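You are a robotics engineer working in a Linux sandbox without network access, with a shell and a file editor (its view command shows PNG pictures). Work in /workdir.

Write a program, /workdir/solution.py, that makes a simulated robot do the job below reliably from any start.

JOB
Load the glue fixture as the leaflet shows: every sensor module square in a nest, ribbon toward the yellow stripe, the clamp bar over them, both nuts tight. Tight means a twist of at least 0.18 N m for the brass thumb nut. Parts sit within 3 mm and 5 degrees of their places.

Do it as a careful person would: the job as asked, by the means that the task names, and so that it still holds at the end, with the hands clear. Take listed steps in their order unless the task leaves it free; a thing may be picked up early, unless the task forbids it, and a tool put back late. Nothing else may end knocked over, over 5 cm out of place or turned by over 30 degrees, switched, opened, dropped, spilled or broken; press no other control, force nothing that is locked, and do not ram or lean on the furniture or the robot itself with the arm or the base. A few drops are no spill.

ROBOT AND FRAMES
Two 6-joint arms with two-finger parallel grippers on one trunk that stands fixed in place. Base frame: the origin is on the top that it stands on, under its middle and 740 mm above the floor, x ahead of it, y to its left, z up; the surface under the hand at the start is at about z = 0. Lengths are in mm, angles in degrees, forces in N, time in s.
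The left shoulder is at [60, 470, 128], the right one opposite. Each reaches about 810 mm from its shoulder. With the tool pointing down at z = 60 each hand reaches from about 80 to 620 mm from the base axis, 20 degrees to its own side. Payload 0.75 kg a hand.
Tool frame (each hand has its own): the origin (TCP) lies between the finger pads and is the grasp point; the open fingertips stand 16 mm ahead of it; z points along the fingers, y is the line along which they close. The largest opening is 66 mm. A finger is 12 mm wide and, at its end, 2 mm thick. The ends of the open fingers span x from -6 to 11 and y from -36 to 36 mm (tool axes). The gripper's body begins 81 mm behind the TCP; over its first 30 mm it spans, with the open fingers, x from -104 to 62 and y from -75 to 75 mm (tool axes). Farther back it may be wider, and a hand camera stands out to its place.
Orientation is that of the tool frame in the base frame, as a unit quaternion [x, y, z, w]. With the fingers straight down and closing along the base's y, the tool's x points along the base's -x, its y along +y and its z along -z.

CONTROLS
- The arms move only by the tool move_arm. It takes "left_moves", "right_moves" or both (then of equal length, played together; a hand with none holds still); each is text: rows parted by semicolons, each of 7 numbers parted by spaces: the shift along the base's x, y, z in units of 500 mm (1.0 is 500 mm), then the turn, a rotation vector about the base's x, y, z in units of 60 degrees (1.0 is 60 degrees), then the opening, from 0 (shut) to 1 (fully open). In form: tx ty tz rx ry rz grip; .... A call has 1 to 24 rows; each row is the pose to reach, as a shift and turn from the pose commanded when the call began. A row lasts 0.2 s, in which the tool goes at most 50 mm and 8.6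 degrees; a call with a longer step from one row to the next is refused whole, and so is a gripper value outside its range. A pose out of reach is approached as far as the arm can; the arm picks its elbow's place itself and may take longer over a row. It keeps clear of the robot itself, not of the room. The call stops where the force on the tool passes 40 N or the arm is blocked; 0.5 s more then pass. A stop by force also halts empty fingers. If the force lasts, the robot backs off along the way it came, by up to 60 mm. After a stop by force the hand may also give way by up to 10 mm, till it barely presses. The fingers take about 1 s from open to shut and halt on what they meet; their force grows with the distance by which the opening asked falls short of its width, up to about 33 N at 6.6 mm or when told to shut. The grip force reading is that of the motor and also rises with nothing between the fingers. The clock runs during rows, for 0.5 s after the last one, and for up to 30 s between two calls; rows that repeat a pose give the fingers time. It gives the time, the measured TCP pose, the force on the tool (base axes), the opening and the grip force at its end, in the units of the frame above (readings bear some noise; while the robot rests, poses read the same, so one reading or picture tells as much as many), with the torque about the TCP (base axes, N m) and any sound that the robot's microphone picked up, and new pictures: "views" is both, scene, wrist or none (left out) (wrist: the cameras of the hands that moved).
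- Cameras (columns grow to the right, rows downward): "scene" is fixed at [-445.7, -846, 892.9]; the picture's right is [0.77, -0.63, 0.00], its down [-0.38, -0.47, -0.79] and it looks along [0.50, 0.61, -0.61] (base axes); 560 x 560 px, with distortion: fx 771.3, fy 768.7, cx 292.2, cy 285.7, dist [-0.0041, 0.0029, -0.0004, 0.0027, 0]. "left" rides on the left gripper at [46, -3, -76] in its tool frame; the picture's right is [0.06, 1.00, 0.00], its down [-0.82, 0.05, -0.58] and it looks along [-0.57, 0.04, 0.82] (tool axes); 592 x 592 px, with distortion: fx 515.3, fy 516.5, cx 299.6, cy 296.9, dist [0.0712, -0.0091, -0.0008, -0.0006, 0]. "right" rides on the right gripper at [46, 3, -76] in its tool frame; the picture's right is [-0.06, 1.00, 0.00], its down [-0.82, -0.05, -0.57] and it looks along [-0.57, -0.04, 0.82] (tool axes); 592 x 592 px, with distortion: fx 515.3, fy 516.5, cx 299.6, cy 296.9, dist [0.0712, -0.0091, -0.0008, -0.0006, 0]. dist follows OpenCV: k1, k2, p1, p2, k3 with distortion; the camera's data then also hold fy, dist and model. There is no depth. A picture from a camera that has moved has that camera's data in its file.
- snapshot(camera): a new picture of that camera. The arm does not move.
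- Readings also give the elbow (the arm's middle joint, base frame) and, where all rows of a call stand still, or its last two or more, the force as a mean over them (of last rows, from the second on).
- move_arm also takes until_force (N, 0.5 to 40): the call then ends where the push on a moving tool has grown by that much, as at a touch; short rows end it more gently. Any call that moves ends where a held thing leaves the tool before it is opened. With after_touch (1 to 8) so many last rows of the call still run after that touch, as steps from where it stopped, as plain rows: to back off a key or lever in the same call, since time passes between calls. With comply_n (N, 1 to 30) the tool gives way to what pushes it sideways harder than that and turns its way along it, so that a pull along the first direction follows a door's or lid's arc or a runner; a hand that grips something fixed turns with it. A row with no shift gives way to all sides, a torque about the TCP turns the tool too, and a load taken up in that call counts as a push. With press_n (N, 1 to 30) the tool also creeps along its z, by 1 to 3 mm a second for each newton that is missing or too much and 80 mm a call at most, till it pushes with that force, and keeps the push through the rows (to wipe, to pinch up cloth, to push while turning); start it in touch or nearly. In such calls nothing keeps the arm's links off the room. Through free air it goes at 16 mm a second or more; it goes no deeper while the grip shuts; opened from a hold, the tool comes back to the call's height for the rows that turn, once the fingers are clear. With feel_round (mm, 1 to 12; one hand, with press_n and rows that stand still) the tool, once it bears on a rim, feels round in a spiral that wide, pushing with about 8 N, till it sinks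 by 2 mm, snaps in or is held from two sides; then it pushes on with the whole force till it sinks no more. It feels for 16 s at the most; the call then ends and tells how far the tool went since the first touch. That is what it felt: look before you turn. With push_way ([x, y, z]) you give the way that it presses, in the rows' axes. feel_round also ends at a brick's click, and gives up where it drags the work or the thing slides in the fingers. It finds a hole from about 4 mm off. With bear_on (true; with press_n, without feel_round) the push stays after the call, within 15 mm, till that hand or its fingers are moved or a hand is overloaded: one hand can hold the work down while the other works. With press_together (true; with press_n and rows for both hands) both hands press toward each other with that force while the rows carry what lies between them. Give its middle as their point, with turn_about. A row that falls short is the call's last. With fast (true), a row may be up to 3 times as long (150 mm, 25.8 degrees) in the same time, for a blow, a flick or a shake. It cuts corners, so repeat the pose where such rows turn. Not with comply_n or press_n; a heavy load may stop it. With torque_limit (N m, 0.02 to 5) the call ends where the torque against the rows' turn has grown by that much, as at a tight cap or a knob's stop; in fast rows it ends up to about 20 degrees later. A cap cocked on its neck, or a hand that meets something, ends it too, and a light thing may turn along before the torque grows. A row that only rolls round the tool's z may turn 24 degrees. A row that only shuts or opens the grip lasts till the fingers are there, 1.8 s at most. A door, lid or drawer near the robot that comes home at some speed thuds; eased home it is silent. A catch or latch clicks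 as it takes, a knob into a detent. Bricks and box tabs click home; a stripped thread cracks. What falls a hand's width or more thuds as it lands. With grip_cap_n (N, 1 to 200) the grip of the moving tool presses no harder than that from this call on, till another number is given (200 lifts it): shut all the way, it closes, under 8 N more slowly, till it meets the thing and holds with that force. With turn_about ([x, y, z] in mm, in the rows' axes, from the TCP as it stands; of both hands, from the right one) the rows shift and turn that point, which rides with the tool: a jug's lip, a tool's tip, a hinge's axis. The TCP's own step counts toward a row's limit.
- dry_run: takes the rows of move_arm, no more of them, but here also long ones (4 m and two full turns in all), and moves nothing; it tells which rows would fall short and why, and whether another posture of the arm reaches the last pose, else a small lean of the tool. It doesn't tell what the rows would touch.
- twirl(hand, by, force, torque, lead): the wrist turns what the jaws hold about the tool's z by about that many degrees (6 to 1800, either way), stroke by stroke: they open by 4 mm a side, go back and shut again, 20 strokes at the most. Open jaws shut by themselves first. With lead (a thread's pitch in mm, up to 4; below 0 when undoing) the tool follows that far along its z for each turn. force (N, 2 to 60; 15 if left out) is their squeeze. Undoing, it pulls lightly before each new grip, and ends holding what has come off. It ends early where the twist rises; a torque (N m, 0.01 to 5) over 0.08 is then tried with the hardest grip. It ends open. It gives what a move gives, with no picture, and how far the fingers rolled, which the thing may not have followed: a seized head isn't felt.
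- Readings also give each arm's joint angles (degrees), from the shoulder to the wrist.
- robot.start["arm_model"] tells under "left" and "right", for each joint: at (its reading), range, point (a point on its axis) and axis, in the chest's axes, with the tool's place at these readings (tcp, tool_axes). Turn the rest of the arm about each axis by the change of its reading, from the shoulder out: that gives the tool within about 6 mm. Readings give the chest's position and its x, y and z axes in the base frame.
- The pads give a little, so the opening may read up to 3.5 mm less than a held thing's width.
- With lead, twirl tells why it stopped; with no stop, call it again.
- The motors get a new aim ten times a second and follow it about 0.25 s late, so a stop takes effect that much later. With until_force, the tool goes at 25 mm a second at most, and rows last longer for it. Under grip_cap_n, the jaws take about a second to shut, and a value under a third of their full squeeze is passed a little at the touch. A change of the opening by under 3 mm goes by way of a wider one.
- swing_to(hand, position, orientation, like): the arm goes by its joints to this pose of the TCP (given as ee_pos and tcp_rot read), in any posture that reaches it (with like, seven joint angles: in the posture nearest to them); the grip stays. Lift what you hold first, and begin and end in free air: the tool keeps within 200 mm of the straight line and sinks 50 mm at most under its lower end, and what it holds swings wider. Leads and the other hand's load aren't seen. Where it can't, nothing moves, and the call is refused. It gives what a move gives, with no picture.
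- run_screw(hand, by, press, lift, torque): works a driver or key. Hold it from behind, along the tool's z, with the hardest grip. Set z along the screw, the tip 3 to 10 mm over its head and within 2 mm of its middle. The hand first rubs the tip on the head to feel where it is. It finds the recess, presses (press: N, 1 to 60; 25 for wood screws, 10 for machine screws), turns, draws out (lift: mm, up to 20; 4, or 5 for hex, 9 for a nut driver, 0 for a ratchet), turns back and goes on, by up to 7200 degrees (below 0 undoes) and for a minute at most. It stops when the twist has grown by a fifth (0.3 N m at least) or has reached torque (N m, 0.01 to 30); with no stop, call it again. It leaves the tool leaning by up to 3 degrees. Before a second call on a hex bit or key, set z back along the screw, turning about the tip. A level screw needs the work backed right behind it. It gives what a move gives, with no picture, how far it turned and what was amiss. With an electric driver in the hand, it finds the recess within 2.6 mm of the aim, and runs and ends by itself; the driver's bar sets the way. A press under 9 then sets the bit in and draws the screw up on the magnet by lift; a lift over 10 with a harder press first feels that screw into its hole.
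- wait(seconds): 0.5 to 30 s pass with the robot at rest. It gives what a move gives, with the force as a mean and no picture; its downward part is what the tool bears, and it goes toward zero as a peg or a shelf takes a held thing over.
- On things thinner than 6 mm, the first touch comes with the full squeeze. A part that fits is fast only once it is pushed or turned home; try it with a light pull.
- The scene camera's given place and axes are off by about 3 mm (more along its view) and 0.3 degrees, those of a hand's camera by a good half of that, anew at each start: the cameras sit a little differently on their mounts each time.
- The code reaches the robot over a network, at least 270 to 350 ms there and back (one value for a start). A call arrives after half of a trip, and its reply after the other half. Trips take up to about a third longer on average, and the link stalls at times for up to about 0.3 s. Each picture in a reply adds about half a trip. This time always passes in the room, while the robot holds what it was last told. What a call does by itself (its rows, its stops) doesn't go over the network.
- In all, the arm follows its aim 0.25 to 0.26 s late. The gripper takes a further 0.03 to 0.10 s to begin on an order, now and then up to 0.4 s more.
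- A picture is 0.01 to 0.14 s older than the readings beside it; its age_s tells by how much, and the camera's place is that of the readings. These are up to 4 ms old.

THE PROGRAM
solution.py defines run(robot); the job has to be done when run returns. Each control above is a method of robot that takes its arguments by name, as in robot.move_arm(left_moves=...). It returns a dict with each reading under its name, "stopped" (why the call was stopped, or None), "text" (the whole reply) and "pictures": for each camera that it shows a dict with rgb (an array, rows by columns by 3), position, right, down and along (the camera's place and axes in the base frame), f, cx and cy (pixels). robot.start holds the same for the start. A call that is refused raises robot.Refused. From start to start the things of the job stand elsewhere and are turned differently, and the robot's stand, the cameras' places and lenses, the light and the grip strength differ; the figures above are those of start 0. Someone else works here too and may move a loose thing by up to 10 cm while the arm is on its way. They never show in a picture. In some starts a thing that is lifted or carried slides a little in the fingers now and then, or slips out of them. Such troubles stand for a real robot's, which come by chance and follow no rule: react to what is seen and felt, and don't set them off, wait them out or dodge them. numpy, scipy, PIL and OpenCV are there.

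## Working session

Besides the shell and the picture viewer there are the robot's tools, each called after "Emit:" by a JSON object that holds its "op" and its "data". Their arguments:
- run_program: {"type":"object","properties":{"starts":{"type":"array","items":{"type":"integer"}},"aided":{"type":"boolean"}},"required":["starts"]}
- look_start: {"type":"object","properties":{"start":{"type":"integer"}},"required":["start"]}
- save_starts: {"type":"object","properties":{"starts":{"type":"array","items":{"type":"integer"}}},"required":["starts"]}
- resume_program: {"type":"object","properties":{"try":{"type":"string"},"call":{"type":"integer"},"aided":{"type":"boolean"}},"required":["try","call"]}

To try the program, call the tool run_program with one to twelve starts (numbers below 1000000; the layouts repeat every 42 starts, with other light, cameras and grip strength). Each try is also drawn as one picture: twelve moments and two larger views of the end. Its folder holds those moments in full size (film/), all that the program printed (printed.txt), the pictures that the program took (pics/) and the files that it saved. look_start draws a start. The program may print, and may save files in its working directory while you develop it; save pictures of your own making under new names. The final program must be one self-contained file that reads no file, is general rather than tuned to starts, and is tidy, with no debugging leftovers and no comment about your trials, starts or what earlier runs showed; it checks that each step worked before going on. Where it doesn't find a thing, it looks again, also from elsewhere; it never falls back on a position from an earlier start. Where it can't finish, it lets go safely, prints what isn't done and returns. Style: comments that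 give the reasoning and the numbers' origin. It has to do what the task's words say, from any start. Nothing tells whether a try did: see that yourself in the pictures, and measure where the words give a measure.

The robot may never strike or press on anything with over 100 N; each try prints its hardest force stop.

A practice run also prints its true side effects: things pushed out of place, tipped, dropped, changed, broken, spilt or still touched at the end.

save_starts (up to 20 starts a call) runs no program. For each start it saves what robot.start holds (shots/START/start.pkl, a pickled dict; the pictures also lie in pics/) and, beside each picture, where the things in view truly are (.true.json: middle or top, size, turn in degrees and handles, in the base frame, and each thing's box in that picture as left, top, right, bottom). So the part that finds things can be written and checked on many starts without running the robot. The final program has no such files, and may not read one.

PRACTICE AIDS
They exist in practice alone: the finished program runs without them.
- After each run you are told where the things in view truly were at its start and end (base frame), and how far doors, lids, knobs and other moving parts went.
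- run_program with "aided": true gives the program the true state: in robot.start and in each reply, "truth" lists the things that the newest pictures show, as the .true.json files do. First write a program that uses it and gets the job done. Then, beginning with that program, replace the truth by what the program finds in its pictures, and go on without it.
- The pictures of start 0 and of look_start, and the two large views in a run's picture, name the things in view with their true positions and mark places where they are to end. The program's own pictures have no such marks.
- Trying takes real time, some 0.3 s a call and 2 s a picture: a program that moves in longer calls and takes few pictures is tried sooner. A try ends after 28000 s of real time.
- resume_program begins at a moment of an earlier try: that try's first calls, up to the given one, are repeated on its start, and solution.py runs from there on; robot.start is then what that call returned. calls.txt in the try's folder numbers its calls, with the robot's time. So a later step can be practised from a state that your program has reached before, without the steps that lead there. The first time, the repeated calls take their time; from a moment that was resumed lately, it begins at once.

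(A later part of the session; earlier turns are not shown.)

```bash
cd /workdir && cat src/50_scene.py
```

```text
# ---------------------------------------------------------------- what lies where


class Thing:
    """A thing at pose T. `worth` tells how good a sight that rests on; `placed`, that it is where it belongs."""

    def __init__(self, kind, T, worth=0.0):
        self.kind, self.T, self.worth, self.placed = kind, T, worth, False

    @property
    def place(self):
        return self.T[:3, 3]

    @property
    def corners(self):
        return apply(self.T, self.kind.shape.corners)

    @property
    def top(self):
        return self.corners[:, 2].max()


class Calibration:
    """A Kalman filter for both arms' joint offsets and the fixture's x, y and yaw, fed with sights of the fixture.

    The offsets drift with the posture and the load, so the newest sight rules where the hand is working.
    """

    def __init__(self, arms, fixture):
        self.arms, self.fixture = arms, fixture
        self.covariance = np.diag(np.r_[np.full(12, 2.0), 100, 100, 20] ** 2)
        self.postures = {}

    def update(self, view, seen):
        arm, k = view.arm, 6 * self.arms.index(view.arm)
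        own = slice(k, k + 6)
        travel = norm((view.read - self.postures.get(arm, view.read))[:5])
        self.postures[arm] = view.read
        self.covariance[own, own] += np.eye(6) * (0.06 ** 2 + (0.004 * travel) ** 2)
        prior = np.r_[self.arms[0].offsets, self.arms[1].offsets, self.fixture.place[:2], yaw_of(self.fixture.T)]
        noise = seen.covariance + np.diag(np.repeat((0.15, 0.05), 3) ** 2)

        def miss(x):
            away = inv(view.camera_at(x[own]) @ seen.T) @ flat(x[12], x[13], 0, x[14])
            return np.r_[away[:3, 3], turn_of(away)]

        x = prior
        for _ in range(3):
            H = np.stack([miss(x + d) - miss(x) for d in 0.01 * np.eye(15)], 1) / 0.01
            gain = self.covariance @ H.T @ np.linalg.inv(H @ self.covariance @ H.T + noise)
            x = prior - gain @ (miss(x) + H @ (prior - x))
        self.covariance -= gain @ H @ self.covariance
        self.arms[0].offsets, self.arms[1].offsets, self.fixture.T = x[:6], x[6:12], flat(x[12], x[13], 0, x[14])


# A fit counts as a sight of the thing from this share and number of outline points on. Look-alikes (a nest's rim,
# the trunk's foot, a bar that is matched one window off) stay below.
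CONVINCING = {FIXTURE: (0.6, 120), MODULE: (0.5, 25), BAR: (0.62, 100), NUT: (0.8, 18)}
# How a dropped part may come to lie, as turns from upright; a fit finds its way from 15 degrees off.
TIPS = {MODULE: [*((s * a, 0, 0) for a in (90, 115, 140) for s in (1, -1)),
                 *((0, a, 0) for a in (90, -90, 135, -135, 180))],
        NUT: [(0, a, 0) for a in (37, 90)],
        BAR: [(a, b, 0) for a in (0, 9, -9) for b in (0, 22, -22, 45, -45)]}


def convincing(kind, seen, expected=False):
    """Where the thing is known to have been, no look-alike is to be feared and less will do."""
    return seen.share > CONVINCING[kind][0] * (0.8 if expected else 1) and seen.count >= CONVINCING[kind][1]


class Scene:
    """What is known of the bench: the fixture, the leaflet, the tray and the parts that are not in a hand."""

    def __init__(self, arms):
        self.arms, self.things = arms, [Thing(STAND, np.eye(4))]
        self.fixture = self.calibration = None
        self.lost = []  # where parts that have gone missing were last known to be
        self.upset = False  # whether a part has fallen, so that parts may lie any way up

    def all(self, kind):
        return [thing for thing in self.things if thing.kind is kind]

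    def loose(self, kind):
        return [thing for thing in self.all(kind) if not thing.placed]

    def lose(self, part):
        self.things.remove(part)
        self.lost.append(part.place)

    def on_fixture(self, point):
        x, y, _ = apply(inv(self.fixture.T), point)
        return abs(x) < 44 and abs(y) < 134

    def over_fixture(self, part):
        """Whether any of a part lies over the fixture's plate."""
        return any(self.on_fixture(point) for point in part.corners)

    def stud_tips(self):
        """The poses of a nut that has just been set on either stud."""
        return [self.fixture.T @ flat(0, y, STUD_TOP - 2.5) for y in STUD_YS]

    def off_stud(self, T):
        """How far a pose is to the side of the nearer stud."""
        return min(norm((T - U)[:2, 3]) for U in self.stud_tips())

    def on_stud(self, T):
        """Whether a nut at pose T has its bore over a stud."""
        return self.off_stud(T) < 3 and COLLAR_TOP < T[2, 3] < STUD_TOP

    def behind(self, view, leave_out=()):
        """The fingers, their load and the known things near the line of sight, as shapes in the camera."""
        eye, load = inv(view.camera), view.arm.load
        shapes = [(thing.kind.shape, eye @ thing.T) for thing in self.things
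                  if thing not in leave_out and thing.kind is not STAND and view.inside(view.pixels(thing.place), -900)]
        if load and load not in leave_out:
            shapes.append((load.kind.shape, inv(view.arm.mount) @ load.T))
        return shapes + [view.fingers]

    def measure(self, view, kind, guesses, spread, leave_out=(), rough=6.0):
        """The best fit from these poses, which may be `rough` mm off."""
        guesses = [inv(view.camera) @ T for T in guesses]
        distance = norm(guesses[0][:3, 3])
        if kind is NUT and shows_top(guesses[0]):
            fits = [fit_teeth(view, T, rough + 1.5) for T in guesses]
        else:
            picture, others = view.hues() if kind in (BAR, NUT) else view, self.behind(view, leave_out)
            reaches = np.geomspace(np.clip(rough * view.f / distance, 5, 24), 2, 6).round().astype(int)
            fits = [fit(picture, kind.shape, T, others, spread=spread, reaches=reaches) for T in guesses]
        return max(fits, key=lambda seen: seen.worth)

    def find_fixture(self, views):
        """Finds the fixture in views whose cameras may still be some centimetres off, and calibrates the arms by it."""
        sights = [(view, self.measure(view, FIXTURE, [T], (30, 30, 30, 10, 10, 10), [self.fixture], 12))
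                  for view in views for T in FIXTURE.spot([view], most=1, least=0.04)]
        for view, seen in sorted(sights, key=lambda sight: -sight[1].count):
            if seen.share > 0.75 and seen.count > 300:
                if self.fixture is None:
                    self.fixture = Thing(FIXTURE, level(view.camera @ seen.T))
                    self.calibration = Calibration(self.arms, self.fixture)
                    self.things.append(self.fixture)
                if abs(yaw_of(inv(self.fixture.T) @ view.camera @ seen.T)) < 20:
                    self.calibrate(view, seen)

    def calibrate(self, view, seen):
        before = self.fixture.T
        self.calibration.update(view, seen)
        for thing in self.things:
            if thing.placed:
                thing.T = self.fixture.T @ inv(before) @ thing.T

    def locate_hand(self, view):
        """Sets the arm's offsets by the fixture, and tells whether this view shows enough of it."""
        kind = FIXTURE_END if self.off_stud(view.arm.tool) < 30 else FIXTURE
        seen = self.measure(view, kind, [self.fixture.T], (8, 8, 8, 3, 3, 3), [self.fixture], 4)
        if seen.share < 0.8:  # it may have caught on the wrong edges
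            shifts = np.vstack([5 * np.eye(3), (0, 2.5, 0)])
            guesses = [self.fixture.T @ pose(shift) for shift in (*shifts, *-shifts)]
            wider = self.measure(view, kind, guesses, (8, 8, 8, 3, 3, 3), [self.fixture], 6)
            seen = wider if wider.share > seen.share + 0.05 else seen
        if convincing(FIXTURE, seen):
            self.calibrate(view, seen)
        return convincing(FIXTURE, seen)

    def find_bystanders(self, views):
        """The leaflet and the tray only have to be kept clear of, so their rough places will do."""
        for kind in (LEAFLET, TRAY):
            for T in kind.spot(views, most=1, least=0.3):
                self.things = [thing for thing in self.things if thing.kind is not kind] + [Thing(kind, T)]

    def sight_line(self, view, point, things):
        """Where the line of sight to a point meets one of these things, or None."""
        eye = inv(view.camera)
        ray = unit(apply(eye, [point]))
        depth = cast([(thing.kind.shape, eye @ thing.T) for thing in things], ray)[0][0]
        return apply(view.camera, depth * ray[0]) if np.isfinite(depth) else None

    def fit_part(self, view, kind, T, leave_out, expected=False):
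        """The part that lies near pose T as this view shows it, or None."""
        for U in (inv(view.camera) @ T, inv(view.camera) @ T @ OVER):
            if kind is NUT and self.upset and shows_top(U, 0.8):  # such a look tells which of its faces is up
                T = view.camera @ (U @ OVER if fit_teeth(view, U, 7.5).shows_boss else U)
        guesses, tilt = [T], 10 if self.over_fixture(Thing(kind, T)) or tilt_of(T) > 5 else 2
        if kind is MODULE and tilt_of(T) < 25:
            # From afar a module is little more than a grey box, so its ribbon's end is told by trying both.
            (_, share, best), *others = match(view, kind, T, [(0, 0, 0)])
            if share < 0.4:
                return None
            guesses = [best, next(U for *_, U in others if abs(yaw_of(inv(U) @ best)) > 120)]
        spread = (20, 20, 5, tilt, tilt, 0.01 if kind is NUT else 20)
        seen = self.measure(view, kind, guesses, spread, leave_out, 3 if kind is MODULE else 6)
        seen = self.measure(view, kind, [view.camera @ seen.T], spread, leave_out, 2)
        most = 23 if tilt > 2 or kind is NUT else 11  # a nut may lean on the tray's edge, and its teeth show that
        if convincing(kind, seen, expected) and tilt_of(inv(T) @ view.camera @ seen.T) < most:
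            return Thing(kind, view.camera @ seen.T, seen.worth)

    def fit_fallen(self, view, kind, T, leave_out):
        """As fit_part, for a part that may lie any way."""
        if kind is BAR:
            # It may lie on something, and be spotted a window or two off.
            rise = 20 * (view.camera - T)[:3, 3] / (view.camera - T)[2, 3]
            guesses = [moved(kind.lying(T, tip), *(k * rise)) for tip in TIPS[kind] for k in (0, 1)]
            for _ in range(2):
                T = view.camera @ self.measure(view, kind, guesses, (20, 20, 15, 10, 20, 20), leave_out, 10).T
                guesses = [T @ flat(0, along) for along in range(-100, 101, 25)]
            return self.fit_part(view, kind, T, leave_out, True)
        upright = self.fit_part(view, kind, T, leave_out, kind is NUT)
        best = sorted((match(view, kind, T, [tip])[0] for tip in TIPS[kind]), key=lambda entry: -entry[0])
        best = [(share, U) for _, share, U in best[:5] if share > 0.4]
        if kind is NUT:  # on the stripe its colour tells nothing, but from close by its teeth do
            tipped = [kind.lying(T @ flat(0, 0, 0, yaw), tip) for tip in TIPS[kind] for yaw in range(0, 360, 30)]
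            tipped = [U for U in tipped if shows_top(inv(view.camera) @ U, 0.6)]
            best += [(1, view.camera @ self.measure(view, kind, tipped, (20, 20, 5, 10, 10, 0.01)).T)] if tipped else []
        parts = [(share, self.fit_part(view, kind, U, leave_out)) for share, U in best]
        # Of so many guesses one fits by chance, so it has to clearly beat the plain one, or be right in its colours.
        parts = [(share * part.worth, part) for share, part in parts
                 if part and part.worth > (1.15 * upright.worth if upright else 4.5 if share < 0.9 else 2.5)]
        return max(parts, key=lambda entry: entry[0], default=(0, upright))[1]

    def candidates(self, view, kind):
        """Poses where the view may show such a part, leaving out those printed on the leaflet."""
        eye, fixed = view.camera[:3, 3], [thing for thing in self.things if thing.placed or thing is self.fixture]
        for T in kind.spot([view], 20):
            top = T[:3, 3] + (0, 0, kind.top)
            if self.sight_line(view, top, self.all(LEAFLET) + self.all(STAND)) is None:
                # The pattern was sought at table height; along the same line of sight it may lie on something.
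                ground = self.sight_line(view, top, fixed)
                yield T if ground is None else moved(T, *((eye - top) * ground[2] / (eye - top)[2]))

    def detect(self, view, kind, fallen=False):
        """Adds the loose parts of this kind that the view shows, or betters the places of those already known."""
        looks = FALLEN if fallen and kind is MODULE else [kind]
        for T in [T for look in looks for T in list(self.candidates(view, look))[:3 if kind is BAR else 6]]:
            same = self.at(kind, T)
            if any(thing.placed or fallen for thing in same):
                continue
            part = (self.fit_fallen if fallen else self.fit_part)(view, kind, T, same)
            if part and kind is NUT:  # its distance is poorly seen, so one in line with a stud counts as standing on it
                sight = unit(apply(part.T, (0, 0, 10)) - view.camera[:3, 3])
                part.T = next((U for U in self.stud_tips() if norm(np.cross(sight, U[:3, 3] - part.place)) < 6), part.T)
            same = self.at(kind, part.T) if part else []
            if part and all(part.worth > thing.worth and not thing.placed for thing in same):
                self.things = [thing for thing in self.things if thing not in same] + [part]

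    def at(self, kind, T):
        """The known parts that a part at pose T would be the same as: two of them cannot lie that close."""
        return [thing for thing in self.all(kind) if norm((thing.place - T[:3, 3])[:2]) < min(kind.radius + 8, 90)]

    def gaps(self, balls, leave_out=(), limit=30.0):
        """The distance from these balls to each thing, less the doubt about its place or the robot's own margin."""
        doubt = {LEAFLET: 12, TRAY: 2, STAND: 10}
        return np.array([limit] + [thing.kind.shape.gap(thing.T, balls, limit + doubt.get(thing.kind, 0))
                                   - doubt.get(thing.kind, 0) for thing in self.things if thing not in leave_out])
```

```bash
cd /workdir && cat src/60_planning.py src/80_job.py src/90_run.py
```

```text
# ---------------------------------------------------------------- planning
CARRY = 66.0  # the fingertips' height on the way: what they hold clears the studs (44) and an askew module (47)
NEAR_BASE = 225.0  # nearer to its shoulder than this, the robot refuses some of a hand's poses


def carry_height(kind):
    """The bar is carried higher, since one end dips by up to 60 mm when it swings in the fingers."""
    return CARRY + 50 if kind is BAR else CARRY


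def tips_of(T):
    return apply(T, (TIP_X, 0, TIP_Z))


def raised(T, height=CARRY):
    return moved(T, z=max(height - tips_of(T)[2], 0))


def backed(T, height=CARRY):
    """As raised, but along the fingers, so that the camera keeps in view what they point at."""
    return T @ pose((0, 0, min(tips_of(T)[2] - height, 0) / max(-T[2, 2], 0.5)))


class Grasp:
    """A way to grip a part across `width`: T is the tool's pose in the part's frame. Leaning lengthens the reach.

    The tips are `height` over the part's underside: a module's must end above its nest's rim (4.3 mm), a nut's must
    reach below its disc (5 mm), and the thin bar is taken as deep as the table allows, or it swings in the pads.
    A nut sits near the wrist's axis, to be spun; the others between the tips' middles.
    A part that has fallen over is gripped from its side or from below, the tips a little past its body's middle.
    A bar that leans on its edge is pinched from corner to corner, the tips 4 mm past the farther one.
    """

    def __init__(self, kind, turn, lean, width, cost=0, along=0, higher=0, roll=0):
        self.lean, self.width = lean, width
        self.cost = cost + abs(lean) / 6 + 40 * (abs(lean) > 80)  # such a grip cannot set it on its feet
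        height = {MODULE: 6.2, BAR: 2.5, NUT: 2.8}[kind] + higher + 0.06 * abs(lean)
        tips = pose((-0.7 if kind is NUT else -TIP_X, 0, -TIP_Z))
        if abs(lean) > 40:
            height, tips = {MODULE: 5.6, NUT: 10}[kind], pose((-TIP_X, 0, (4 if abs(lean) < 110 else 2) - TIP_Z))
        if roll:
            height, tips = BAR_THICK / 2, pose((-TIP_X, 0, 10 - TIP_Z))
        self.T = flat(0, along, height, turn) @ pose(turn=(roll, 0, 0)) @ pose(turn=(0, lean, 0)) @ DOWN @ tips


LEANS = [0] + [s * lean for lean in (12, 24, 36, 48, 60, 75, 90, 105, 120, 138) for s in (1, -1)]
GRASPS = {
    MODULE: [Grasp(MODULE, turn, lean, width, cost) for lean in LEANS[:5]
             for turn, width, cost in ((0, 20.3, 0), (180, 20.3, 0), (90, 32.5, 2), (-90, 32.5, 2))],
    BAR: [Grasp(BAR, turn, lean, 45.8) for lean in LEANS[:5] for turn in (90, -90)],
    NUT: [Grasp(NUT, turn, lean, NUT_WIDTH) for lean in LEANS[:3] for turn in range(0, 360, 30)],
}
# These only serve to get a part out of a tight spot or to right it: askew, leaning far, higher up or off its middle.
ROUGH_GRASPS = {
    MODULE: [Grasp(MODULE, turn + skew, lean, width, abs(skew) / 5) for lean in LEANS for skew in (0, 15, -15, 30, -30)
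             for turn, width in ((0, 20.3), (180, 20.3), (90, 32.5), (-90, 32.5))],
    BAR: [Grasp(BAR, turn, lean, 45.8, abs(along) / 5 + abs(roll), along, 1, roll) for roll in (0, 25, -25)
          for lean in LEANS[:7] for turn in (90, -90) for along in (0, 25, -25, 50, -50, 80, -80)],
    NUT: [Grasp(NUT, turn, lean, NUT_WIDTH, higher=4) for lean in LEANS for turn in range(0, 360, 30)],
}


def body_balls(kind):
    """Points that fill a part's bounding box, as balls."""
    lines = [np.linspace(a, b, int((b - a) / 9) + 2) for a, b in zip(kind.low, kind.high)]
    return np.stack(np.meshgrid(*lines, 0), -1).reshape(-1, 4)


def carried(T, balls):
    return np.c_[apply(T, balls[:, :3]), balls[:, 3]]


class Planner:
    """Chooses hands, grips and ways that the arms can reach and that keep clear of everything known."""

    def __init__(self, scene):
        self.scene = scene
        self.failures = []  # arms and tool poses with which a step has failed

    def gaps(self, arm, q, balls, leave_out=()):
        """The distances from the forearm and from balls that ride with the tool to each thing."""
        forearm = np.array([(x, 0, 0, 36) for x in (150, 200, 250)])
        balls = np.vstack([carried(forward(arm.side, q), balls), carried(elbow_frame(arm.side, q), forearm)])
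        return self.scene.gaps(balls, leave_out)

    def strain(self, arm, poses, balls, leave_out=(), table=0.0):
        """The cost of working in these tool poses: more with little room, a stretched elbow or a wrist near its end."""
        if tilt_of(poses[0] @ DOWN) > 50 or (carried(poses[0], balls) @ (0, 0, 1, -1.15)).min() < table - 0.7:
            return np.inf
        postures = [reach(arm.side, T) for T in poses]
        if any(q is None for q in postures):
            return np.inf
        gaps = np.min([self.gaps(arm, q, balls, leave_out) for q in postures], axis=0)
        stretch = max(ramp(q[2], 62, 34) * 5 + ramp(abs(q[5]), 150, 169) * 3 for q in postures)
        return np.inf if gaps.min() < 0.3 else stretch + (12 / (gaps + 2) - 12 / 32).sum()

    def access(self, arm, part, T, grasp):
        """The (strain, opening) for gripping a part, or letting it go, where it lies at pose T."""
        tool = T @ grasp.T
        cost = grasp.cost / 2 + sum(4 for hand, U in self.failures if hand is arm and rows_between(U, tool) < 1)
        if part.kind is NUT and self.scene.on_stud(T):
            # A leaning hand cannot spin it, and the camera has to look along the fixture to find the stud.
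            end = unit((T - self.scene.fixture.T)[:2, 3])
            if grasp.lean or tool[:2, 0] @ end < 0.7:
                return np.inf, 0
            # At the far end an arm is stretched and soft, and its wrist has little turn left to start the thread.
            cost += 30 * (arm.side * end[1] < 0)
        table = min(Thing(part.kind, T).corners[:, 2].min(), 0)  # a part that seems to lie lower shows the arm's error
        poses, best = [tool, raised(tool, carry_height(part.kind)), backed(tool)], (np.inf, 0)
        for room, extra in ((18, 0), (8, 3)):
            if best[0] > cost + extra + 2:
                strain = self.strain(arm, poses, hand_balls(grasp.width + room), [part], table)
                best = min(best, (strain + cost + extra, grasp.width + room))
        refused = np.isfinite(best[0]) and norm(outward_of(arm.side, tool)) < NEAR_BASE and not arm.allowed(tool)
        return (np.inf, 0) if refused else best

    def options(self, part, T):
        """The strain of each arm with each grasp."""
        return np.array([[self.access(arm, part, T, grasp)[0] for grasp in GRASPS[part.kind]]
                         for arm in self.scene.arms])

    def rough_grip(self, part, T):
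        """The best (cost, arm, grasp) for merely lifting a part from pose T."""
        return min(((self.access(arm, part, T, grasp)[0], arm, grasp)
                    for arm in self.scene.arms for grasp in ROUGH_GRASPS[part.kind]), key=lambda way: way[0])

    def direct(self, part, starts, ends):
        """The best (cost, arm, grasp) from the options at the start and at the end."""
        grasps = GRASPS[part.kind]
        if part.kind is NUT:  # it is round, so the hand may arrive turned any way
            leans = np.array([grasp.lean for grasp in grasps])
            ends = np.transpose([ends[:, leans == lean].min(1) for lean in leans])
        hand, k = np.unravel_index((starts + ends).argmin(), starts.shape)
        return (starts + ends)[hand, k], self.scene.arms[hand], grasps[k]

    def free_spots(self, part, places, yaws=(0, 180, 30, 210, -30, 150, 60, 240, -60, 120, 90, -90)):
        """Poses on the table at these places where the part would lie well clear of all else, with their costs."""
        spots = [flat(x, y, 0, yaw_of(self.scene.fixture.T) + yaw) for x, y in places for yaw in yaws
                 if norm((x, abs(y)) - SHOULDER[:2]) > NEAR_BASE + 15]
        balls = body_balls(part.kind)
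        gaps = [self.scene.gaps(carried(T, balls[balls[:, 2] == 0]), [part]).min() for T in spots]
        return [((30 - gap) / 5, T) for gap, T in zip(gaps, spots) if gap > 12]

    def transfer(self, part, goal):
        """The next move toward a goal as (cost, arm, grasp, spot): straight there, or to a spot to be taken anew."""
        starts, ends = self.options(part, part.T), self.options(part, goal)
        best = (*self.direct(part, starts, ends), None)
        relay = 8  # the cost of setting down and picking up once more
        if best[0] > relay + 4 and np.isfinite(starts).any() and np.isfinite(ends).any():
            # Both hands reach a band along the middle of the bench.
            places = [(x, y) for x in range(90, 400, 30) for y in range(-90, 91, 30)]
            spots = self.free_spots(part, places, [0]) if part.kind is NUT else self.free_spots(part, places)
            spots.sort(key=lambda spot: spot[0] + np.hypot(spot[1][0, 3] - 60, abs(spot[1][1, 3]) + 470) / 20)
            for k, (cost, T) in enumerate(spots):
                if k > 12 and np.isfinite(best[0]) or k > 80:
                    break
                between = self.options(part, T)
                first, second = self.direct(part, starts, between), self.direct(part, between, ends)
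                total = relay + cost + first[0] + second[0]
                if total < best[0]:
                    best = (total, *first[1:], T)
        return best

    def resting_place(self, arm):
        """The pose on the table in which the load is best left with this grip, or None.

        A part that sits far askew in the fingers may be beyond righting in one go. Let go 30 degrees off upright it
        falls on its feet; otherwise it is laid on its side, to be taken anew. The fingertips may reach the table 4 mm
        before it.
        """
        load, here, balls = arm.load, arm.tool[:2, 3], hand_balls(arm.width + 12)
        axis = unit(np.cross(load.T[2, :3], (0, 0, -1)))  # tipping the part about this axis rights the tool
        spots = self.free_spots(load, [(x, y) for x in range(90, 500, 40) for y in range(-400, 401, 40)])
        spots = sorted(((cost + norm(T[:2, 3] - here) / 40, T) for cost, T in spots), key=lambda spot: spot[0])
        best = (np.inf, None)
        for tip in (0, 20, 30, 90, 102):
            for cost, spot in spots:
                total = cost + tip / 4
                if total < best[0]:
                    T = load.kind.lying(spot, tip * axis)
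                    tool = T @ inv(load.T)
                    total += self.strain(arm, [tool, raised(tool, carry_height(load.kind))], balls, table=-4)
                    total += ramp(tilt_of(tool @ DOWN), 30, 50) * 8
                    if tip > 45 and total < best[0]:  # the next grip has to be a better one
                        total += np.clip(self.rough_grip(load, load.kind.lying(spot, 90 * axis))[0] - 12, 0, 20)
                    best = min(best, (total, T), key=lambda b: b[0])
        return best[1]

    def route(self, arm, T):
        """Joint angles from where the arm is to a tool pose, drawing the hand in and up as far as things require."""
        start, goal = arm.joints, reach(arm.side, T, 0)
        if goal is None:
            raise Trouble(f"the {arm.name} arm does not reach {T[:3, 3].round()}")
        balls = hand_balls(arm.width)[::-1]
        if arm.load:
            balls = np.vstack([balls, carried(arm.load.T, body_balls(arm.load.kind))])
        needed = np.minimum(np.minimum(self.gaps(arm, start, balls), self.gaps(arm, goal, balls)) - 2, 10)

        def drawn(q, radius, rise):
            U = forward(arm.side, q)
            out = outward_of(arm.side, U)
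            return reach(arm.side, moved(U, *(unit(out) * (np.clip(norm(out), *radius) - norm(out)) + (0, 0, rise))), 0)

        def sweep(a, b):
            """The joints move evenly, but the height is held to its straight course."""
            heights = forward(arm.side, a)[2, 3], forward(arm.side, b)[2, 3]
            path = subdivided([a, b], 4.0)
            poses = [forward(arm.side, q) for q in path]
            return [reach(arm.side, moved(U, z=np.interp(k + 1, (0, len(path)), heights) - U[2, 3]), 0)
                    for k, U in enumerate(poses)]

        for rise in (0, 40, 100, 200):
            for radius in ((NEAR_BASE, 999), (NEAR_BASE, 450), (270, 380), (300, 300), (0, 999)):
                corners = [start, drawn(start, radius, rise), drawn(goal, radius, rise), goal]
                if any(q is None for q in corners):
                    continue
                path = [q for a, b in zip(corners, corners[1:]) for q in sweep(a, b)]
                if all(q is not None and (self.gaps(arm, q, balls) > needed).all() for q in path):
                    return path
        raise Trouble(f"the {arm.name} arm finds no clear way to {T[:3, 3].round()}")

    def stroke(self, arm):
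        """The least and the greatest twist of the wrist through which the gripper's body can spin where it is."""
        def room(twist):
            return self.gaps(arm, np.r_[arm.joints[:5], -arm.side * twist], balls[balls[:, 3] > 0]).min()

        balls = hand_balls(FULL_OPENING)
        needed = min(12, room(arm.twist) - 5)
        blocked = [twist for twist in range(-180, 181, 10) if abs(twist) > 170 or room(twist) < needed]
        return max(t for t in blocked if t < arm.twist) + 20, min(t for t in blocked if t > arm.twist) - 20

    def viewpoint(self, arm, point, distance, roll):
        """The best (cost, tool pose) that shows a point steeply and clear of the fingers, the wrist near this roll."""
        sight = arm.mount[:3, :3] @ unit(np.array([0, -0.2, 1]))
        balls, best = hand_balls(FULL_OPENING), (np.inf, None)
        for lean in (-22, -5, 10):
            for heading in range(0, 360, 30):
                T = flat(0, 0, 0, heading) @ pose(turn=(0, -lean, 0)) @ DOWN
                T[:3, 3] = point - T[:3, :3] @ (arm.mount[:3, 3] + distance * sight)
                cost = self.strain(arm, [T], balls) + abs(lean + 22) / 10
                if np.isfinite(cost):
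                    best = min(best, (cost + abs(reach(arm.side, T)[5] - roll) / 25, T), key=lambda b: b[0])
        return best


# ---------------------------------------------------------------- the job
# Where the parts belong, in the fixture's frame, in the leaflet's order.
SLOTS = {MODULE: [flat(0, y, NEST_FLOOR) for y in NEST_YS], BAR: [flat(0, 0, COLLAR_TOP)],
         NUT: [flat(0, y, COLLAR_TOP + BAR_THICK) for y in STUD_YS]}
# Bearings and radii from which a hand looks straight down on its half of the bench, high over the leaflet.
SWEEPS = [((80, 300), (45, 330), (10, 300), (-25, 250)),
          ((100, 230), (62, 380), (60, 210), (27, 380), (10, 210), (-45, 230))]


class Job(Worker):
    vain_searches, reviewed = 0, False

    def sweep(self, places):
        views = []
        for arm in self.arms:
            arm.opening = FULL_OPENING
            for bearing, radius in places:
                arm.follow([around_shoulder(arm, bearing, radius, 400, -165, 36)])
                views.append(arm.look())
            self.park(arm)
        return views

    def survey(self):
        scene, views = self.scene, []
        for arm in self.arms:
            arm.follow([around_shoulder(arm, arm.joints[0], 360, 310, -arm.joints[5], 0)])
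        for places in SWEEPS:
            if scene.fixture is None:
                views += self.sweep(places)
                scene.find_fixture(views)
        if scene.fixture is None:
            raise Trouble("the fixture is nowhere to be seen")
        scene.find_bystanders(views)
        # Two sights with the wrist turned either way tell its offsets from those of the arm.
        for arm in self.arms:
            for roll in (-150, 0):
                self.travel(arm, self.planner.viewpoint(arm, scene.fixture.place, 330, roll)[1])
                views.append(arm.look())
                scene.find_fixture(views[-1:])
        scene.find_bystanders(views)
        for kind in SLOTS:
            for view in views:
                scene.detect(view, kind)

    def search(self, kind):
        """Looks for missing parts: from several sides where they were last known to be, then over the whole bench."""
        scene, mislaid = self.scene, bool(self.scene.lost)

        def missing():
            return len(scene.all(kind)) < len(SLOTS[kind])

        def study(views):
            for fallen in (False, True):
                for view in views:
                    if view and missing():
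                        scene.detect(view, kind, fallen)

        while scene.lost:
            point = scene.lost.pop() * (1, 1, 0)
            for distance, roll in ((330, 0), (400, 120), (240, -120)):
                if missing():
                    study([self.look_at(point, distance, roll)])
        for places in SWEEPS:
            if mislaid and missing() or not scene.loose(kind):
                for arm in self.arms:
                    self.park(arm)
                study(self.sweep(places))
        if not scene.loose(kind):
            self.vain_searches += 1
            raise Trouble(f"a {kind.name} is nowhere to be seen")

    def open_slots(self, kind):
        F = self.scene.fixture.T
        return [slot for slot in SLOTS[kind] if not any(thing.placed for thing in self.scene.at(kind, F @ slot))]

    def choose(self, kind):
        """The next part and its slot. Parts keep their order from left to right, which makes the shortest ways."""
        slots, F = self.open_slots(kind), self.scene.fixture.T
        parts = sorted(self.scene.loose(kind), key=lambda part: -part.worth)[:len(slots)]
        for part in parts:
            if kind is NUT and self.scene.on_stud(part.T):
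                return part, min(slots, key=lambda slot: norm((F @ slot)[:3, 3] - part.place))
        parts.sort(key=lambda part: -part.place[1])
        slots.sort(key=lambda slot: -(F @ slot)[1, 3])
        # A part that lies askew on the fixture is in the way of the others.
        return max(zip(parts, slots), key=lambda pair: (self.scene.on_fixture(pair[0].place), -abs(pair[0].place[1])))

    def advance(self, kind):
        """Brings one part to its slot, or to a spot on the way there. What fails is tried another way next time."""
        part, slot = self.choose(kind)
        cost, arm, grasp, spot = self.planner.transfer(part, self.scene.fixture.T @ slot)
        if not np.isfinite(cost):
            return self.fetch(part)
        self.planner.failures.append((arm, part.T @ grasp.T))
        if kind is NUT and self.scene.on_stud(part.T):
            self.approach(arm, part, grasp)
            self.take(arm, part, grasp.width)
            return self.tighten(arm, slot, part.T @ grasp.T)
        self.pick(arm, part, grasp)
        target, turn = self.scene.fixture.T @ slot if spot is None else spot, np.eye(4)
        if kind is NUT:  # it is round, so the hand may arrive turned any way
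            alike = [other for other in GRASPS[NUT] if other.lean == grasp.lean]
            turn = min(alike, key=lambda other: self.planner.access(arm, part, target, other)).T @ inv(grasp.T)
        self.planner.failures[-1] = (arm, target @ turn @ grasp.T)
        if spot is not None:
            self.set_down(arm, spot @ turn)
        elif kind is NUT:
            self.insert(arm, slot @ turn)
            self.tighten(arm, slot, target @ turn @ grasp.T)
        else:
            self.insert(arm, slot)
            self.verify(self.let_go(arm), slot, self.look(arm))
        self.planner.failures.pop()

    def tighten(self, arm, slot, tool):
        nut = self.start_thread(arm)
        nut.T = self.scene.fixture.T @ moved(slot, z=2)
        twist = self.run_down(arm, nut, slot)
        if twist < TIGHT:
            print(f"A thumb nut may not be tight enough: the fingers slip on it at {twist:.2f} N m.")
        self.travel(arm, tool)
        # The twist has shown that it is down, so only a clear sight of it standing too high counts against that.
        nut.placed = self.seated(nut, slot, self.look(arm)) is not False
        if not nut.placed:
            raise Trouble("the thumb nut is tight but not down")

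    def seated(self, part, slot, view):
        """Whether the view shows the part in its slot, within the 3 mm and 5 degrees asked; None if it can't tell."""
        goal = self.scene.fixture.T @ slot
        seen = self.scene.measure(view, part.kind, [goal], (5, 5, 5, 8, 8, 8), [part], 2)
        bar = part.kind is BAR  # it shows poorly against the dark mat, and the height of its ends is less sure
        if view.located and convincing(part.kind, seen, bar):
            sideways, above = misfit(part.kind, view.camera @ seen.T, goal)
            part.T = goal if sideways < 2.5 and above < (3 if bar else 2) else view.camera @ seen.T
            return part.T is goal

    def verify(self, part, slot, view):
        """Marks a part as placed if this view, or else one from elsewhere, shows it seated."""
        if not (view and self.seated(part, slot, view)):
            view = self.look_at(part.place, 90 + part.kind.radius * 2)
            if not (view and self.seated(part, slot, view)):
                part.placed = False
                raise Trouble(f"the {part.kind.name} is not seated")
        part.placed = True

    def review(self, kind):
        """Checks the placed parts once more before they are covered, since one may have been shifted meanwhile."""
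        view = self.look_at(self.scene.fixture.place, 290)
        for slot in SLOTS[kind]:
            for part in self.scene.at(kind, self.scene.fixture.T @ slot):
                if part.placed:
                    self.verify(part, slot, view)

    def recover(self):
        """Gets both hands empty and up after a step has failed."""
        for arm in self.arms:
            if arm.load:
                arm.hold()  # fingers that have lost their load take a moment to shut
                arm.gripped = arm.width
            if arm.load and arm.width < EMPTY:
                self.scene.lost.append(tips_of(arm.tool))
                arm.load, self.scene.upset = None, True
            if arm.load and arm.load.kind is NUT and self.scene.on_stud(arm.tool @ arm.load.T):
                self.release(arm)  # the thread may hold it already
            elif arm.load:
                self.put_aside(arm)
            elif arm.opening == 0:
                arm.set_opening(arm.width + 12)
            self.rise(arm)

    def undone(self):
        return [kind for kind in SLOTS if not self.scene.fixture or self.open_slots(kind)]

    def step(self, kind, doubtful):
        """One move of a part of this kind. After a mishap, and before the bar hides it, the layer below is checked."""
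        scene = self.scene
        self.search(kind)
        if kind is BAR and scene.over_fixture(scene.loose(BAR)[0]):
            return self.fetch(scene.loose(BAR)[0])
        if kind is BAR and not self.reviewed:
            self.review(MODULE)
        if kind is NUT and doubtful and not any(scene.on_stud(nut.T) for nut in scene.all(NUT)):
            self.review(BAR)
        self.reviewed = kind is BAR
        self.advance(kind)

    def work(self):
        """Fills the slots in order, and gives up after twenty mishaps, or a part that two searches have not found."""
        mishaps, doubtful = 0, False
        for _ in range(70):
            if mishaps > 20 or self.vain_searches > 1:
                break
            try:
                self.recover()
                if not self.undone():
                    break
                self.step(self.undone()[0], doubtful)
                doubtful = False
            except MISHAPS as trouble:
                print("Trying anew:", trouble)
                mishaps, doubtful, self.reviewed = mishaps + 1, True, False

    def withdraw(self):
        """Ends with both hands empty, open and clear of the work, as far as that can be had."""
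        def leave(arm):
            if arm.load:  # it could not be put aside, so it is lowered where it is
                self.touch_down(arm, arm.tool, 300, 8)
            self.park(arm)

        for step in (self.recover, self.recover, *(functools.partial(leave, arm) for arm in self.arms)):
            try:
                step()
            except MISHAPS as trouble:
                print("While withdrawing:", trouble)


def run(robot):
    job = Job(robot)
    try:
        job.survey()
        job.work()
    except MISHAPS as trouble:
        print("Stopped:", trouble)
    job.withdraw()
    if job.undone():
        print("Not in place:", ", ".join(kind.name for kind in job.undone()))
```

```bash
cd /workdir && cat src/70_handling.py
```

```text
# ---------------------------------------------------------------- handling parts
# Twists in N m as the wrist reads them: its own friction adds about 0.03 to the 0.18 asked, and its noise as much.
RUNS_FREE, TIGHT, AMPLY_TIGHT = 0.12, 0.21, 0.32


def around_shoulder(arm, bearing, radius, height, roll, lean):
    """Joint angles for a tool pose in the arm's own polar terms; a bearing of 90 points to the other arm."""
    T = flat(SHOULDER[0], SHOULDER[1] * arm.side, 0, -arm.side * bearing) @ pose((radius, 0, height), (0, -lean, 0))
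    return inverse(arm.side, T @ DOWN @ flat(0, 0, 0, -arm.side * roll))


def misfit(kind, T, goal):
    """How far a part at pose T is off its goal: sideways at its worst end, and in height at its highest end."""
    away = inv(goal) @ T
    ends = np.array({MODULE: box(-17, 17, -11, 11, 0, 0), BAR: [(0, y, 0) for y in STUD_YS], NUT: [(0, 0, 0)]}[kind])
    shifts = apply(away, ends) - ends
    return np.hypot(*shifts[:, :2].T).max(), shifts[:, 2].max()


class Worker:
    """The skills: going, looking, picking up and putting down. One arm works while the other is parked."""

    def __init__(self, robot):
        self.robot = robot
        self.arms = [Arm(robot, name) for name in ("left", "right")]
        self.scene = Scene(self.arms)
        self.planner = Planner(self.scene)

    def aloft(self, arm, T):
        """A tool pose raised to the height at which this arm's load is carried."""
        return raised(T, carry_height(arm.load and arm.load.kind))

    def rise(self, arm):
        if (self.aloft(arm, arm.tool) - arm.tool)[2, 3] > 8:
            arm.move(self.aloft(arm, arm.tool), pace=0.5)

    def park(self, arm):
        q = around_shoulder(arm, 0, 280, 300, -60, 10)
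        if np.abs(q - arm.joints).max() > 12:
            self.rise(arm)
            arm.follow(self.planner.route(arm, forward(arm.side, q)))

    def travel(self, arm, T):
        self.park(self.arms[1 - self.arms.index(arm)])
        self.rise(arm)
        arm.follow(self.planner.route(arm, self.aloft(arm, T)))

    def look(self, arm):
        """Takes a picture, and measures by it how the load sits in the fingers and where the hand is."""
        view = arm.look()
        arm.check_load()
        view.load_seen = arm.load is not None and self.measure_load(view)
        view.located = self.scene.locate_hand(view)
        return view

    def look_at(self, point, distance, roll=0):
        """A view of a point from above by the hand that gets there most easily, or None."""
        options = [(*self.planner.viewpoint(arm, point, distance, roll), arm) for arm in self.arms]
        cost, T, arm = min(options, key=lambda option: option[0])
        if np.isfinite(cost):
            arm.opening = FULL_OPENING
            self.travel(arm, T)
            return self.look(arm)

    def measure_load(self, view):
        load, arm = view.arm.load, view.arm
        # The pads fix the part across them; it may slide along them and swing about the line between them.
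        axes = np.abs(load.T[:3, :3].T)
        spread = np.r_[axes @ (5, 0.7, 3), axes @ (1.5, 8, 1.5)]
        passes = [(1.5, [0]), (5, [0, 10, -10]), (5, [20, -20, 30, -30])]
        for rough, swings in passes if load.kind is BAR else passes[:2]:
            guesses = [arm.tool @ pose((0, 0, 12), (0, swing, 0)) @ pose((0, 0, -12)) @ load.T for swing in swings]
            seen = self.scene.measure(view, load.kind, guesses, spread, [load], rough)
            if seen.share > (0.8 if load.kind is NUT else 0.5):
                load.T = arm.mount @ seen.T
                return True
        return False

    def see_load(self, arm):
        view = self.look(arm)
        if not view.load_seen:
            raise Trouble(f"the {arm.load.kind.name} does not sit in the fingers as it should")
        return view

    def sight(self, view, part):
        """Measures a part anew from close by. If it is no longer as planned for, it is sought and the plan dropped."""
        if part.kind is NUT and self.scene.on_stud(part.T):
            return  # the stud tells its place, and the fingers will tell whether it is there
        askew = tilt_of(part.T) > 6
        seen = self.scene.fit_part(view, part.kind, part.T, [part], part.kind is NUT or askew)
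        if seen is None and self.scene.upset:
            middle = (part.corners.min(0) + part.corners.max(0)) / 2
            T = flat(*middle[:2], part.corners[:, 2].min(), yaw_of(part.T))
            seen = self.scene.fit_fallen(view, part.kind, T, [part])
        if seen is None:
            self.scene.lose(part)
            self.scene.detect(view, part.kind)
            raise Trouble(f"the {part.kind.name} is not where it was")
        if part.kind is NUT:  # it is round, so its turn is taken to be the one planned for
            seen.T = seen.T @ flat(0, 0, 0, -yaw_of(inv(part.T) @ seen.T))
        away = inv(part.T) @ seen.T
        # A nut's tilt shows poorly from straight above, and on the bare table it cannot rest at less than 37 degrees.
        flat_down = tilt_of(seen.T) < (18 if part.kind is NUT else 6) and not self.scene.on_fixture(seen.place)
        part.T, part.worth = level(seen.T) if flat_down else seen.T, seen.worth
        if norm(away[:2, 3]) > 25 or norm(turn_of(away)) > 20:
            raise Trouble(f"the {part.kind.name} lies otherwise than it seemed")

    def approach(self, arm, part, grasp):
        """Brings the open fingers down on either side of a part, measuring it twice on the way."""
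        arm.opening = FULL_OPENING
        self.travel(arm, backed(part.T @ grasp.T, max(part.top + 40, CARRY)))
        self.sight(self.look(arm), part)
        strain, arm.opening = self.planner.access(arm, part, part.T, grasp)
        if not np.isfinite(strain):
            arm.opening = FULL_OPENING
            raise Trouble(f"there is no room to grip the {part.kind.name} that way")
        arm.move(backed(part.T @ grasp.T, part.top + 9), pace=0.6)
        self.sight(self.look(arm), part)
        arm.move(backed(part.T @ grasp.T, part.top + 4), pace=2 * SLOW)
        arm.settle(part.T @ grasp.T)

    def grip(self, arm, part, least, most):
        arm.set_opening(0)
        if arm.width < EMPTY:
            self.scene.lose(part)
            self.scene.upset = True
        # The pads give, so the opening reads up to 3.5 mm less than the width.
        if not least - 4 < arm.width < most + 1.5:
            raise Trouble(f"the fingers did not shut on the {part.kind.name} as they should")

    def take(self, arm, part, width, spare=0):
        self.grip(arm, part, width, width + spare)
        self.scene.things.remove(part)
        held = inv(arm.tool) @ part.T
        if spare and part.kind is MODULE and arm.width < width + 2.5:  # the pads have squared it
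            axis = held[:3, np.abs(held[1, :2]).argmax()]
            squaring = Rotation.align_vectors([(0, np.sign(axis[1]), 0)], [axis])[0]
            held[:3, :3] = squaring.as_matrix() @ held[:3, :3]
        held[1, 3] = 0  # the fingers have centred it
        arm.load, arm.gripped = Thing(part.kind, held), arm.width

    def pick(self, arm, part, grasp):
        self.approach(arm, part, grasp)
        self.take(arm, part, grasp.width)
        arm.move(moved(arm.tool, z=12), pace=0.3)
        self.see_load(arm)

    def fetch(self, part):
        """Brings a part that no proper grip reaches to a free spot, held any way."""
        cost, arm, grasp = self.planner.rough_grip(part, part.T)
        if not np.isfinite(cost):
            view = self.look_at(part.place, 130 + part.kind.radius)  # from afar it may only have seemed so
            if view:
                self.sight(view, part)
            raise Trouble(f"no hand can get at the {part.kind.name}")
        self.planner.failures.append((arm, part.T @ grasp.T))
        self.approach(arm, part, grasp)
        self.take(arm, part, grasp.width, 15)
        self.put_aside(arm)

    def release(self, arm):
        """Opens by a few mm a side, the push taken away first. Returns the part as it is believed to lie."""
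        part = Thing(arm.load.kind, arm.tool @ arm.load.T)
        arm.relax()
        arm.load = None
        arm.set_opening(arm.width + 12)
        self.scene.things.append(part)
        return part

    def let_go(self, arm):
        part = self.release(arm)
        arm.move(backed(arm.tool, part.top + 6), pace=0.4)
        return part

    def touch_down(self, arm, tool, depth, step):
        """Lowers the load below a tool pose till something bears it and the hand stops following, and lets go."""
        for below in range(0, depth, step):
            arm.move(moved(tool, z=-below), touching=True, pace=SLOW)
            if arm.tool[2, 3] - tool[2, 3] + below > step - 0.5:
                break
        return self.let_go(arm)

    def set_down(self, arm, T):
        """Puts the load on the table at pose T."""
        self.travel(arm, T @ inv(arm.load.T))
        self.look(arm)
        arm.move(moved(T @ inv(arm.load.T), z=14), pace=0.6)
        self.look(arm)
        tool = T @ inv(arm.load.T)
        arm.move(moved(tool, z=5), pace=SLOW)
        part = self.touch_down(arm, tool, 15, 3)
        part.T = level(part.T) if tilt_of(part.T) < 45 else part.T
        self.sight(self.look(arm), part)

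    def put_aside(self, arm):
        T = self.planner.resting_place(arm)
        if T is None:
            raise Trouble(f"there is no free spot for the {arm.load.kind.name}")
        self.set_down(arm, T)

    def off_slot(self, arm, slot):
        """Looks, and tells how far the load is off a pose in the fixture's frame: sideways and in height."""
        if not self.see_load(arm).located:
            raise Trouble("the fixture does not show as it should")
        return misfit(arm.load.kind, arm.tool @ arm.load.T, self.scene.fixture.T @ slot)

    def tool_for(self, arm, slot, height=0.0):
        return self.scene.fixture.T @ moved(slot, z=height) @ inv(arm.load.T)

    def align(self, arm, slot, height, within):
        """Holds the load this high over its slot, correcting by the camera till it is `within` so many mm of it."""
        arm.move(self.tool_for(arm, slot, height + 9), pace=0.5)
        self.off_slot(arm, slot)
        arm.move(self.tool_for(arm, slot, height + 4), pace=SLOW)
        for _ in range(4):
            arm.settle(self.tool_for(arm, slot, height))
            sideways, above = self.off_slot(arm, slot)
            if sideways < within:
                break
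        return above

    def lower(self, arm, slot, above, home):
        """Lowers the load, pressing no more than 7 mm of the arm's give (some 10 N), and tells whether it got home."""
        stuck = 0
        while stuck < 4:
            step = min(above - home + 4, 7) - (arm.tool[2, 3] - arm.aim[2, 3])
            if step > 0.5:
                arm.move(moved(arm.aim, z=-step), touching=True, pace=SLOW)
            before, (sideways, above) = above, self.off_slot(arm, slot)
            beside = arm.load.kind is NUT and sideways > 2.3  # with the stud in its bore it reads up to 2 mm
            if above < home and before < home + 4 and not beside:
                return True
            if above > before - 1.5 or beside:  # it rests on an edge, and the camera tells which way it has to slide
                stuck += 1
                arm.nudge(self.tool_for(arm, slot), touching=True)
        return False

    def insert(self, arm, slot):
        """Lowers the load into its slot; a nut only over its stud's tip, which enters 2.5 mm before the thread."""
        kind = arm.load.kind
        entry = (RIM_TOP if kind is MODULE else STUD_TOP) - slot[2, 3]  # the height from which the slot guides it
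        self.travel(arm, self.tool_for(arm, slot, entry + 22))
        if kind is BAR:  # it comes from higher up, where it hides the fixture
            self.see_load(arm)
            if tilt_of(arm.tool @ arm.load.T) > 4:  # levelled on the way down, its low end would catch on a stud
                arm.move(self.aloft(arm, self.tool_for(arm, slot)), pace=0.4)
                self.see_load(arm)
            arm.move(self.tool_for(arm, slot, entry + 22), pace=0.5)
        self.off_slot(arm, slot)
        for _ in range(3):
            if kind is NUT and tilt_of(arm.load.T @ DOWN) > 6:
                raise Trouble("the thumb nut sits askew in the fingers, and would wobble when spun")
            # Tips that hold a module too low come down on the rim first; it then drops the last bit when let go.
            early = entry - apply(inv(arm.load.T), (TIP_X, 0, TIP_Z))[2]
            within, home = {MODULE: (1.0, np.clip(early + 1.2, 2.2, 3.8)), BAR: (0.6, 2.2),
                            NUT: (0.5, entry - 0.8)}[kind]
            if self.lower(arm, slot, self.align(arm, slot, entry + 2.5, within), home):
                return
            arm.move(moved(arm.tool, z=20), pace=0.3)
            arm.move(self.tool_for(arm, slot, entry + 22), pace=0.3)
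        raise Trouble(f"the {kind.name} does not go in")

    def start_thread(self, arm):
        """Turns the nut in the fingers onto the thread with a light push, as far as the wrist goes, and lets go."""
        arm.move(moved(arm.aim, z=-3), touching=True, pace=SLOW)
        arm.roll(max(self.planner.stroke(arm)[1] - arm.twist, 3), 10, torque_limit=0.12)
        return self.release(arm)

    def regrip(self, arm, nut, slot, turn):
        """Grips a started nut, the hand centred anew and wound back if need be. Tells how much of the turn is free."""
        if arm.opening == 0:
            arm.relax()
        arm.set_opening(NUT_WIDTH + 24)  # the hand may have rolled 6 mm aside
        low, high = self.planner.stroke(arm)
        if arm.twist > max(high - turn, low) + 1:
            # The hand may sink by 6 mm as it rolls, and a tip that caught on the bar would drag the hand round it.
            arm.move(raised(arm.tool, slot[2, 3] + 12), pace=2 * SLOW)
            arm.roll(low - arm.twist)
        # With the tips 6 mm over the bar, the pads span the nut's disc all the way down.
        x, y, z = (self.scene.fixture.T @ slot)[:3, 3]
        for _ in range(3):
            arm.settle(flat(x, y, z + 6 + TIP_Z, yaw_of(arm.tool @ DOWN)) @ DOWN)
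            if abs(tips_of(arm.tool)[2] - z - 6) < 3:
                break
        self.grip(arm, nut, NUT_WIDTH, NUT_WIDTH)
        return min(turn, high - arm.twist)

    def wring(self, arm, nut, slot):
        """Tightens a nut in small steps, and returns the greatest twist read (the mean of two steps, for the noise).

        Slipping pads bite anew every 30 degrees, but the hand rolls off meanwhile, so each grip serves for one bite.
        """
        greatest = 0
        for _ in range(6):
            self.regrip(arm, nut, slot, 33)
            twists = [0]
            for _ in range(11):
                arm.roll(3, 2)
                twists.append(arm.torque)
                greatest = max(greatest, np.mean(twists[-2:]))
                if greatest > AMPLY_TIGHT:
                    return greatest
            if greatest < RUNS_FREE:
                break
        return greatest

    def run_down(self, arm, nut, slot):
        """Runs a started nut down its 6 turns and tightens it. So soft an arm has to be centred anew at each stroke."""
        low, high = self.planner.stroke(arm)
        for _ in range(int(8 * 360 / max(high - low, 30)) + 1):
            resisted = arm.roll(self.regrip(arm, nut, slot, 360), 10, torque_limit=0.08)
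            twist = self.wring(arm, nut, slot) if resisted else 0
            if twist > RUNS_FREE:
                arm.relax()
                arm.set_opening(NUT_WIDTH + 24)
                return twist
        raise Trouble("the thumb nut does not come tight")
```

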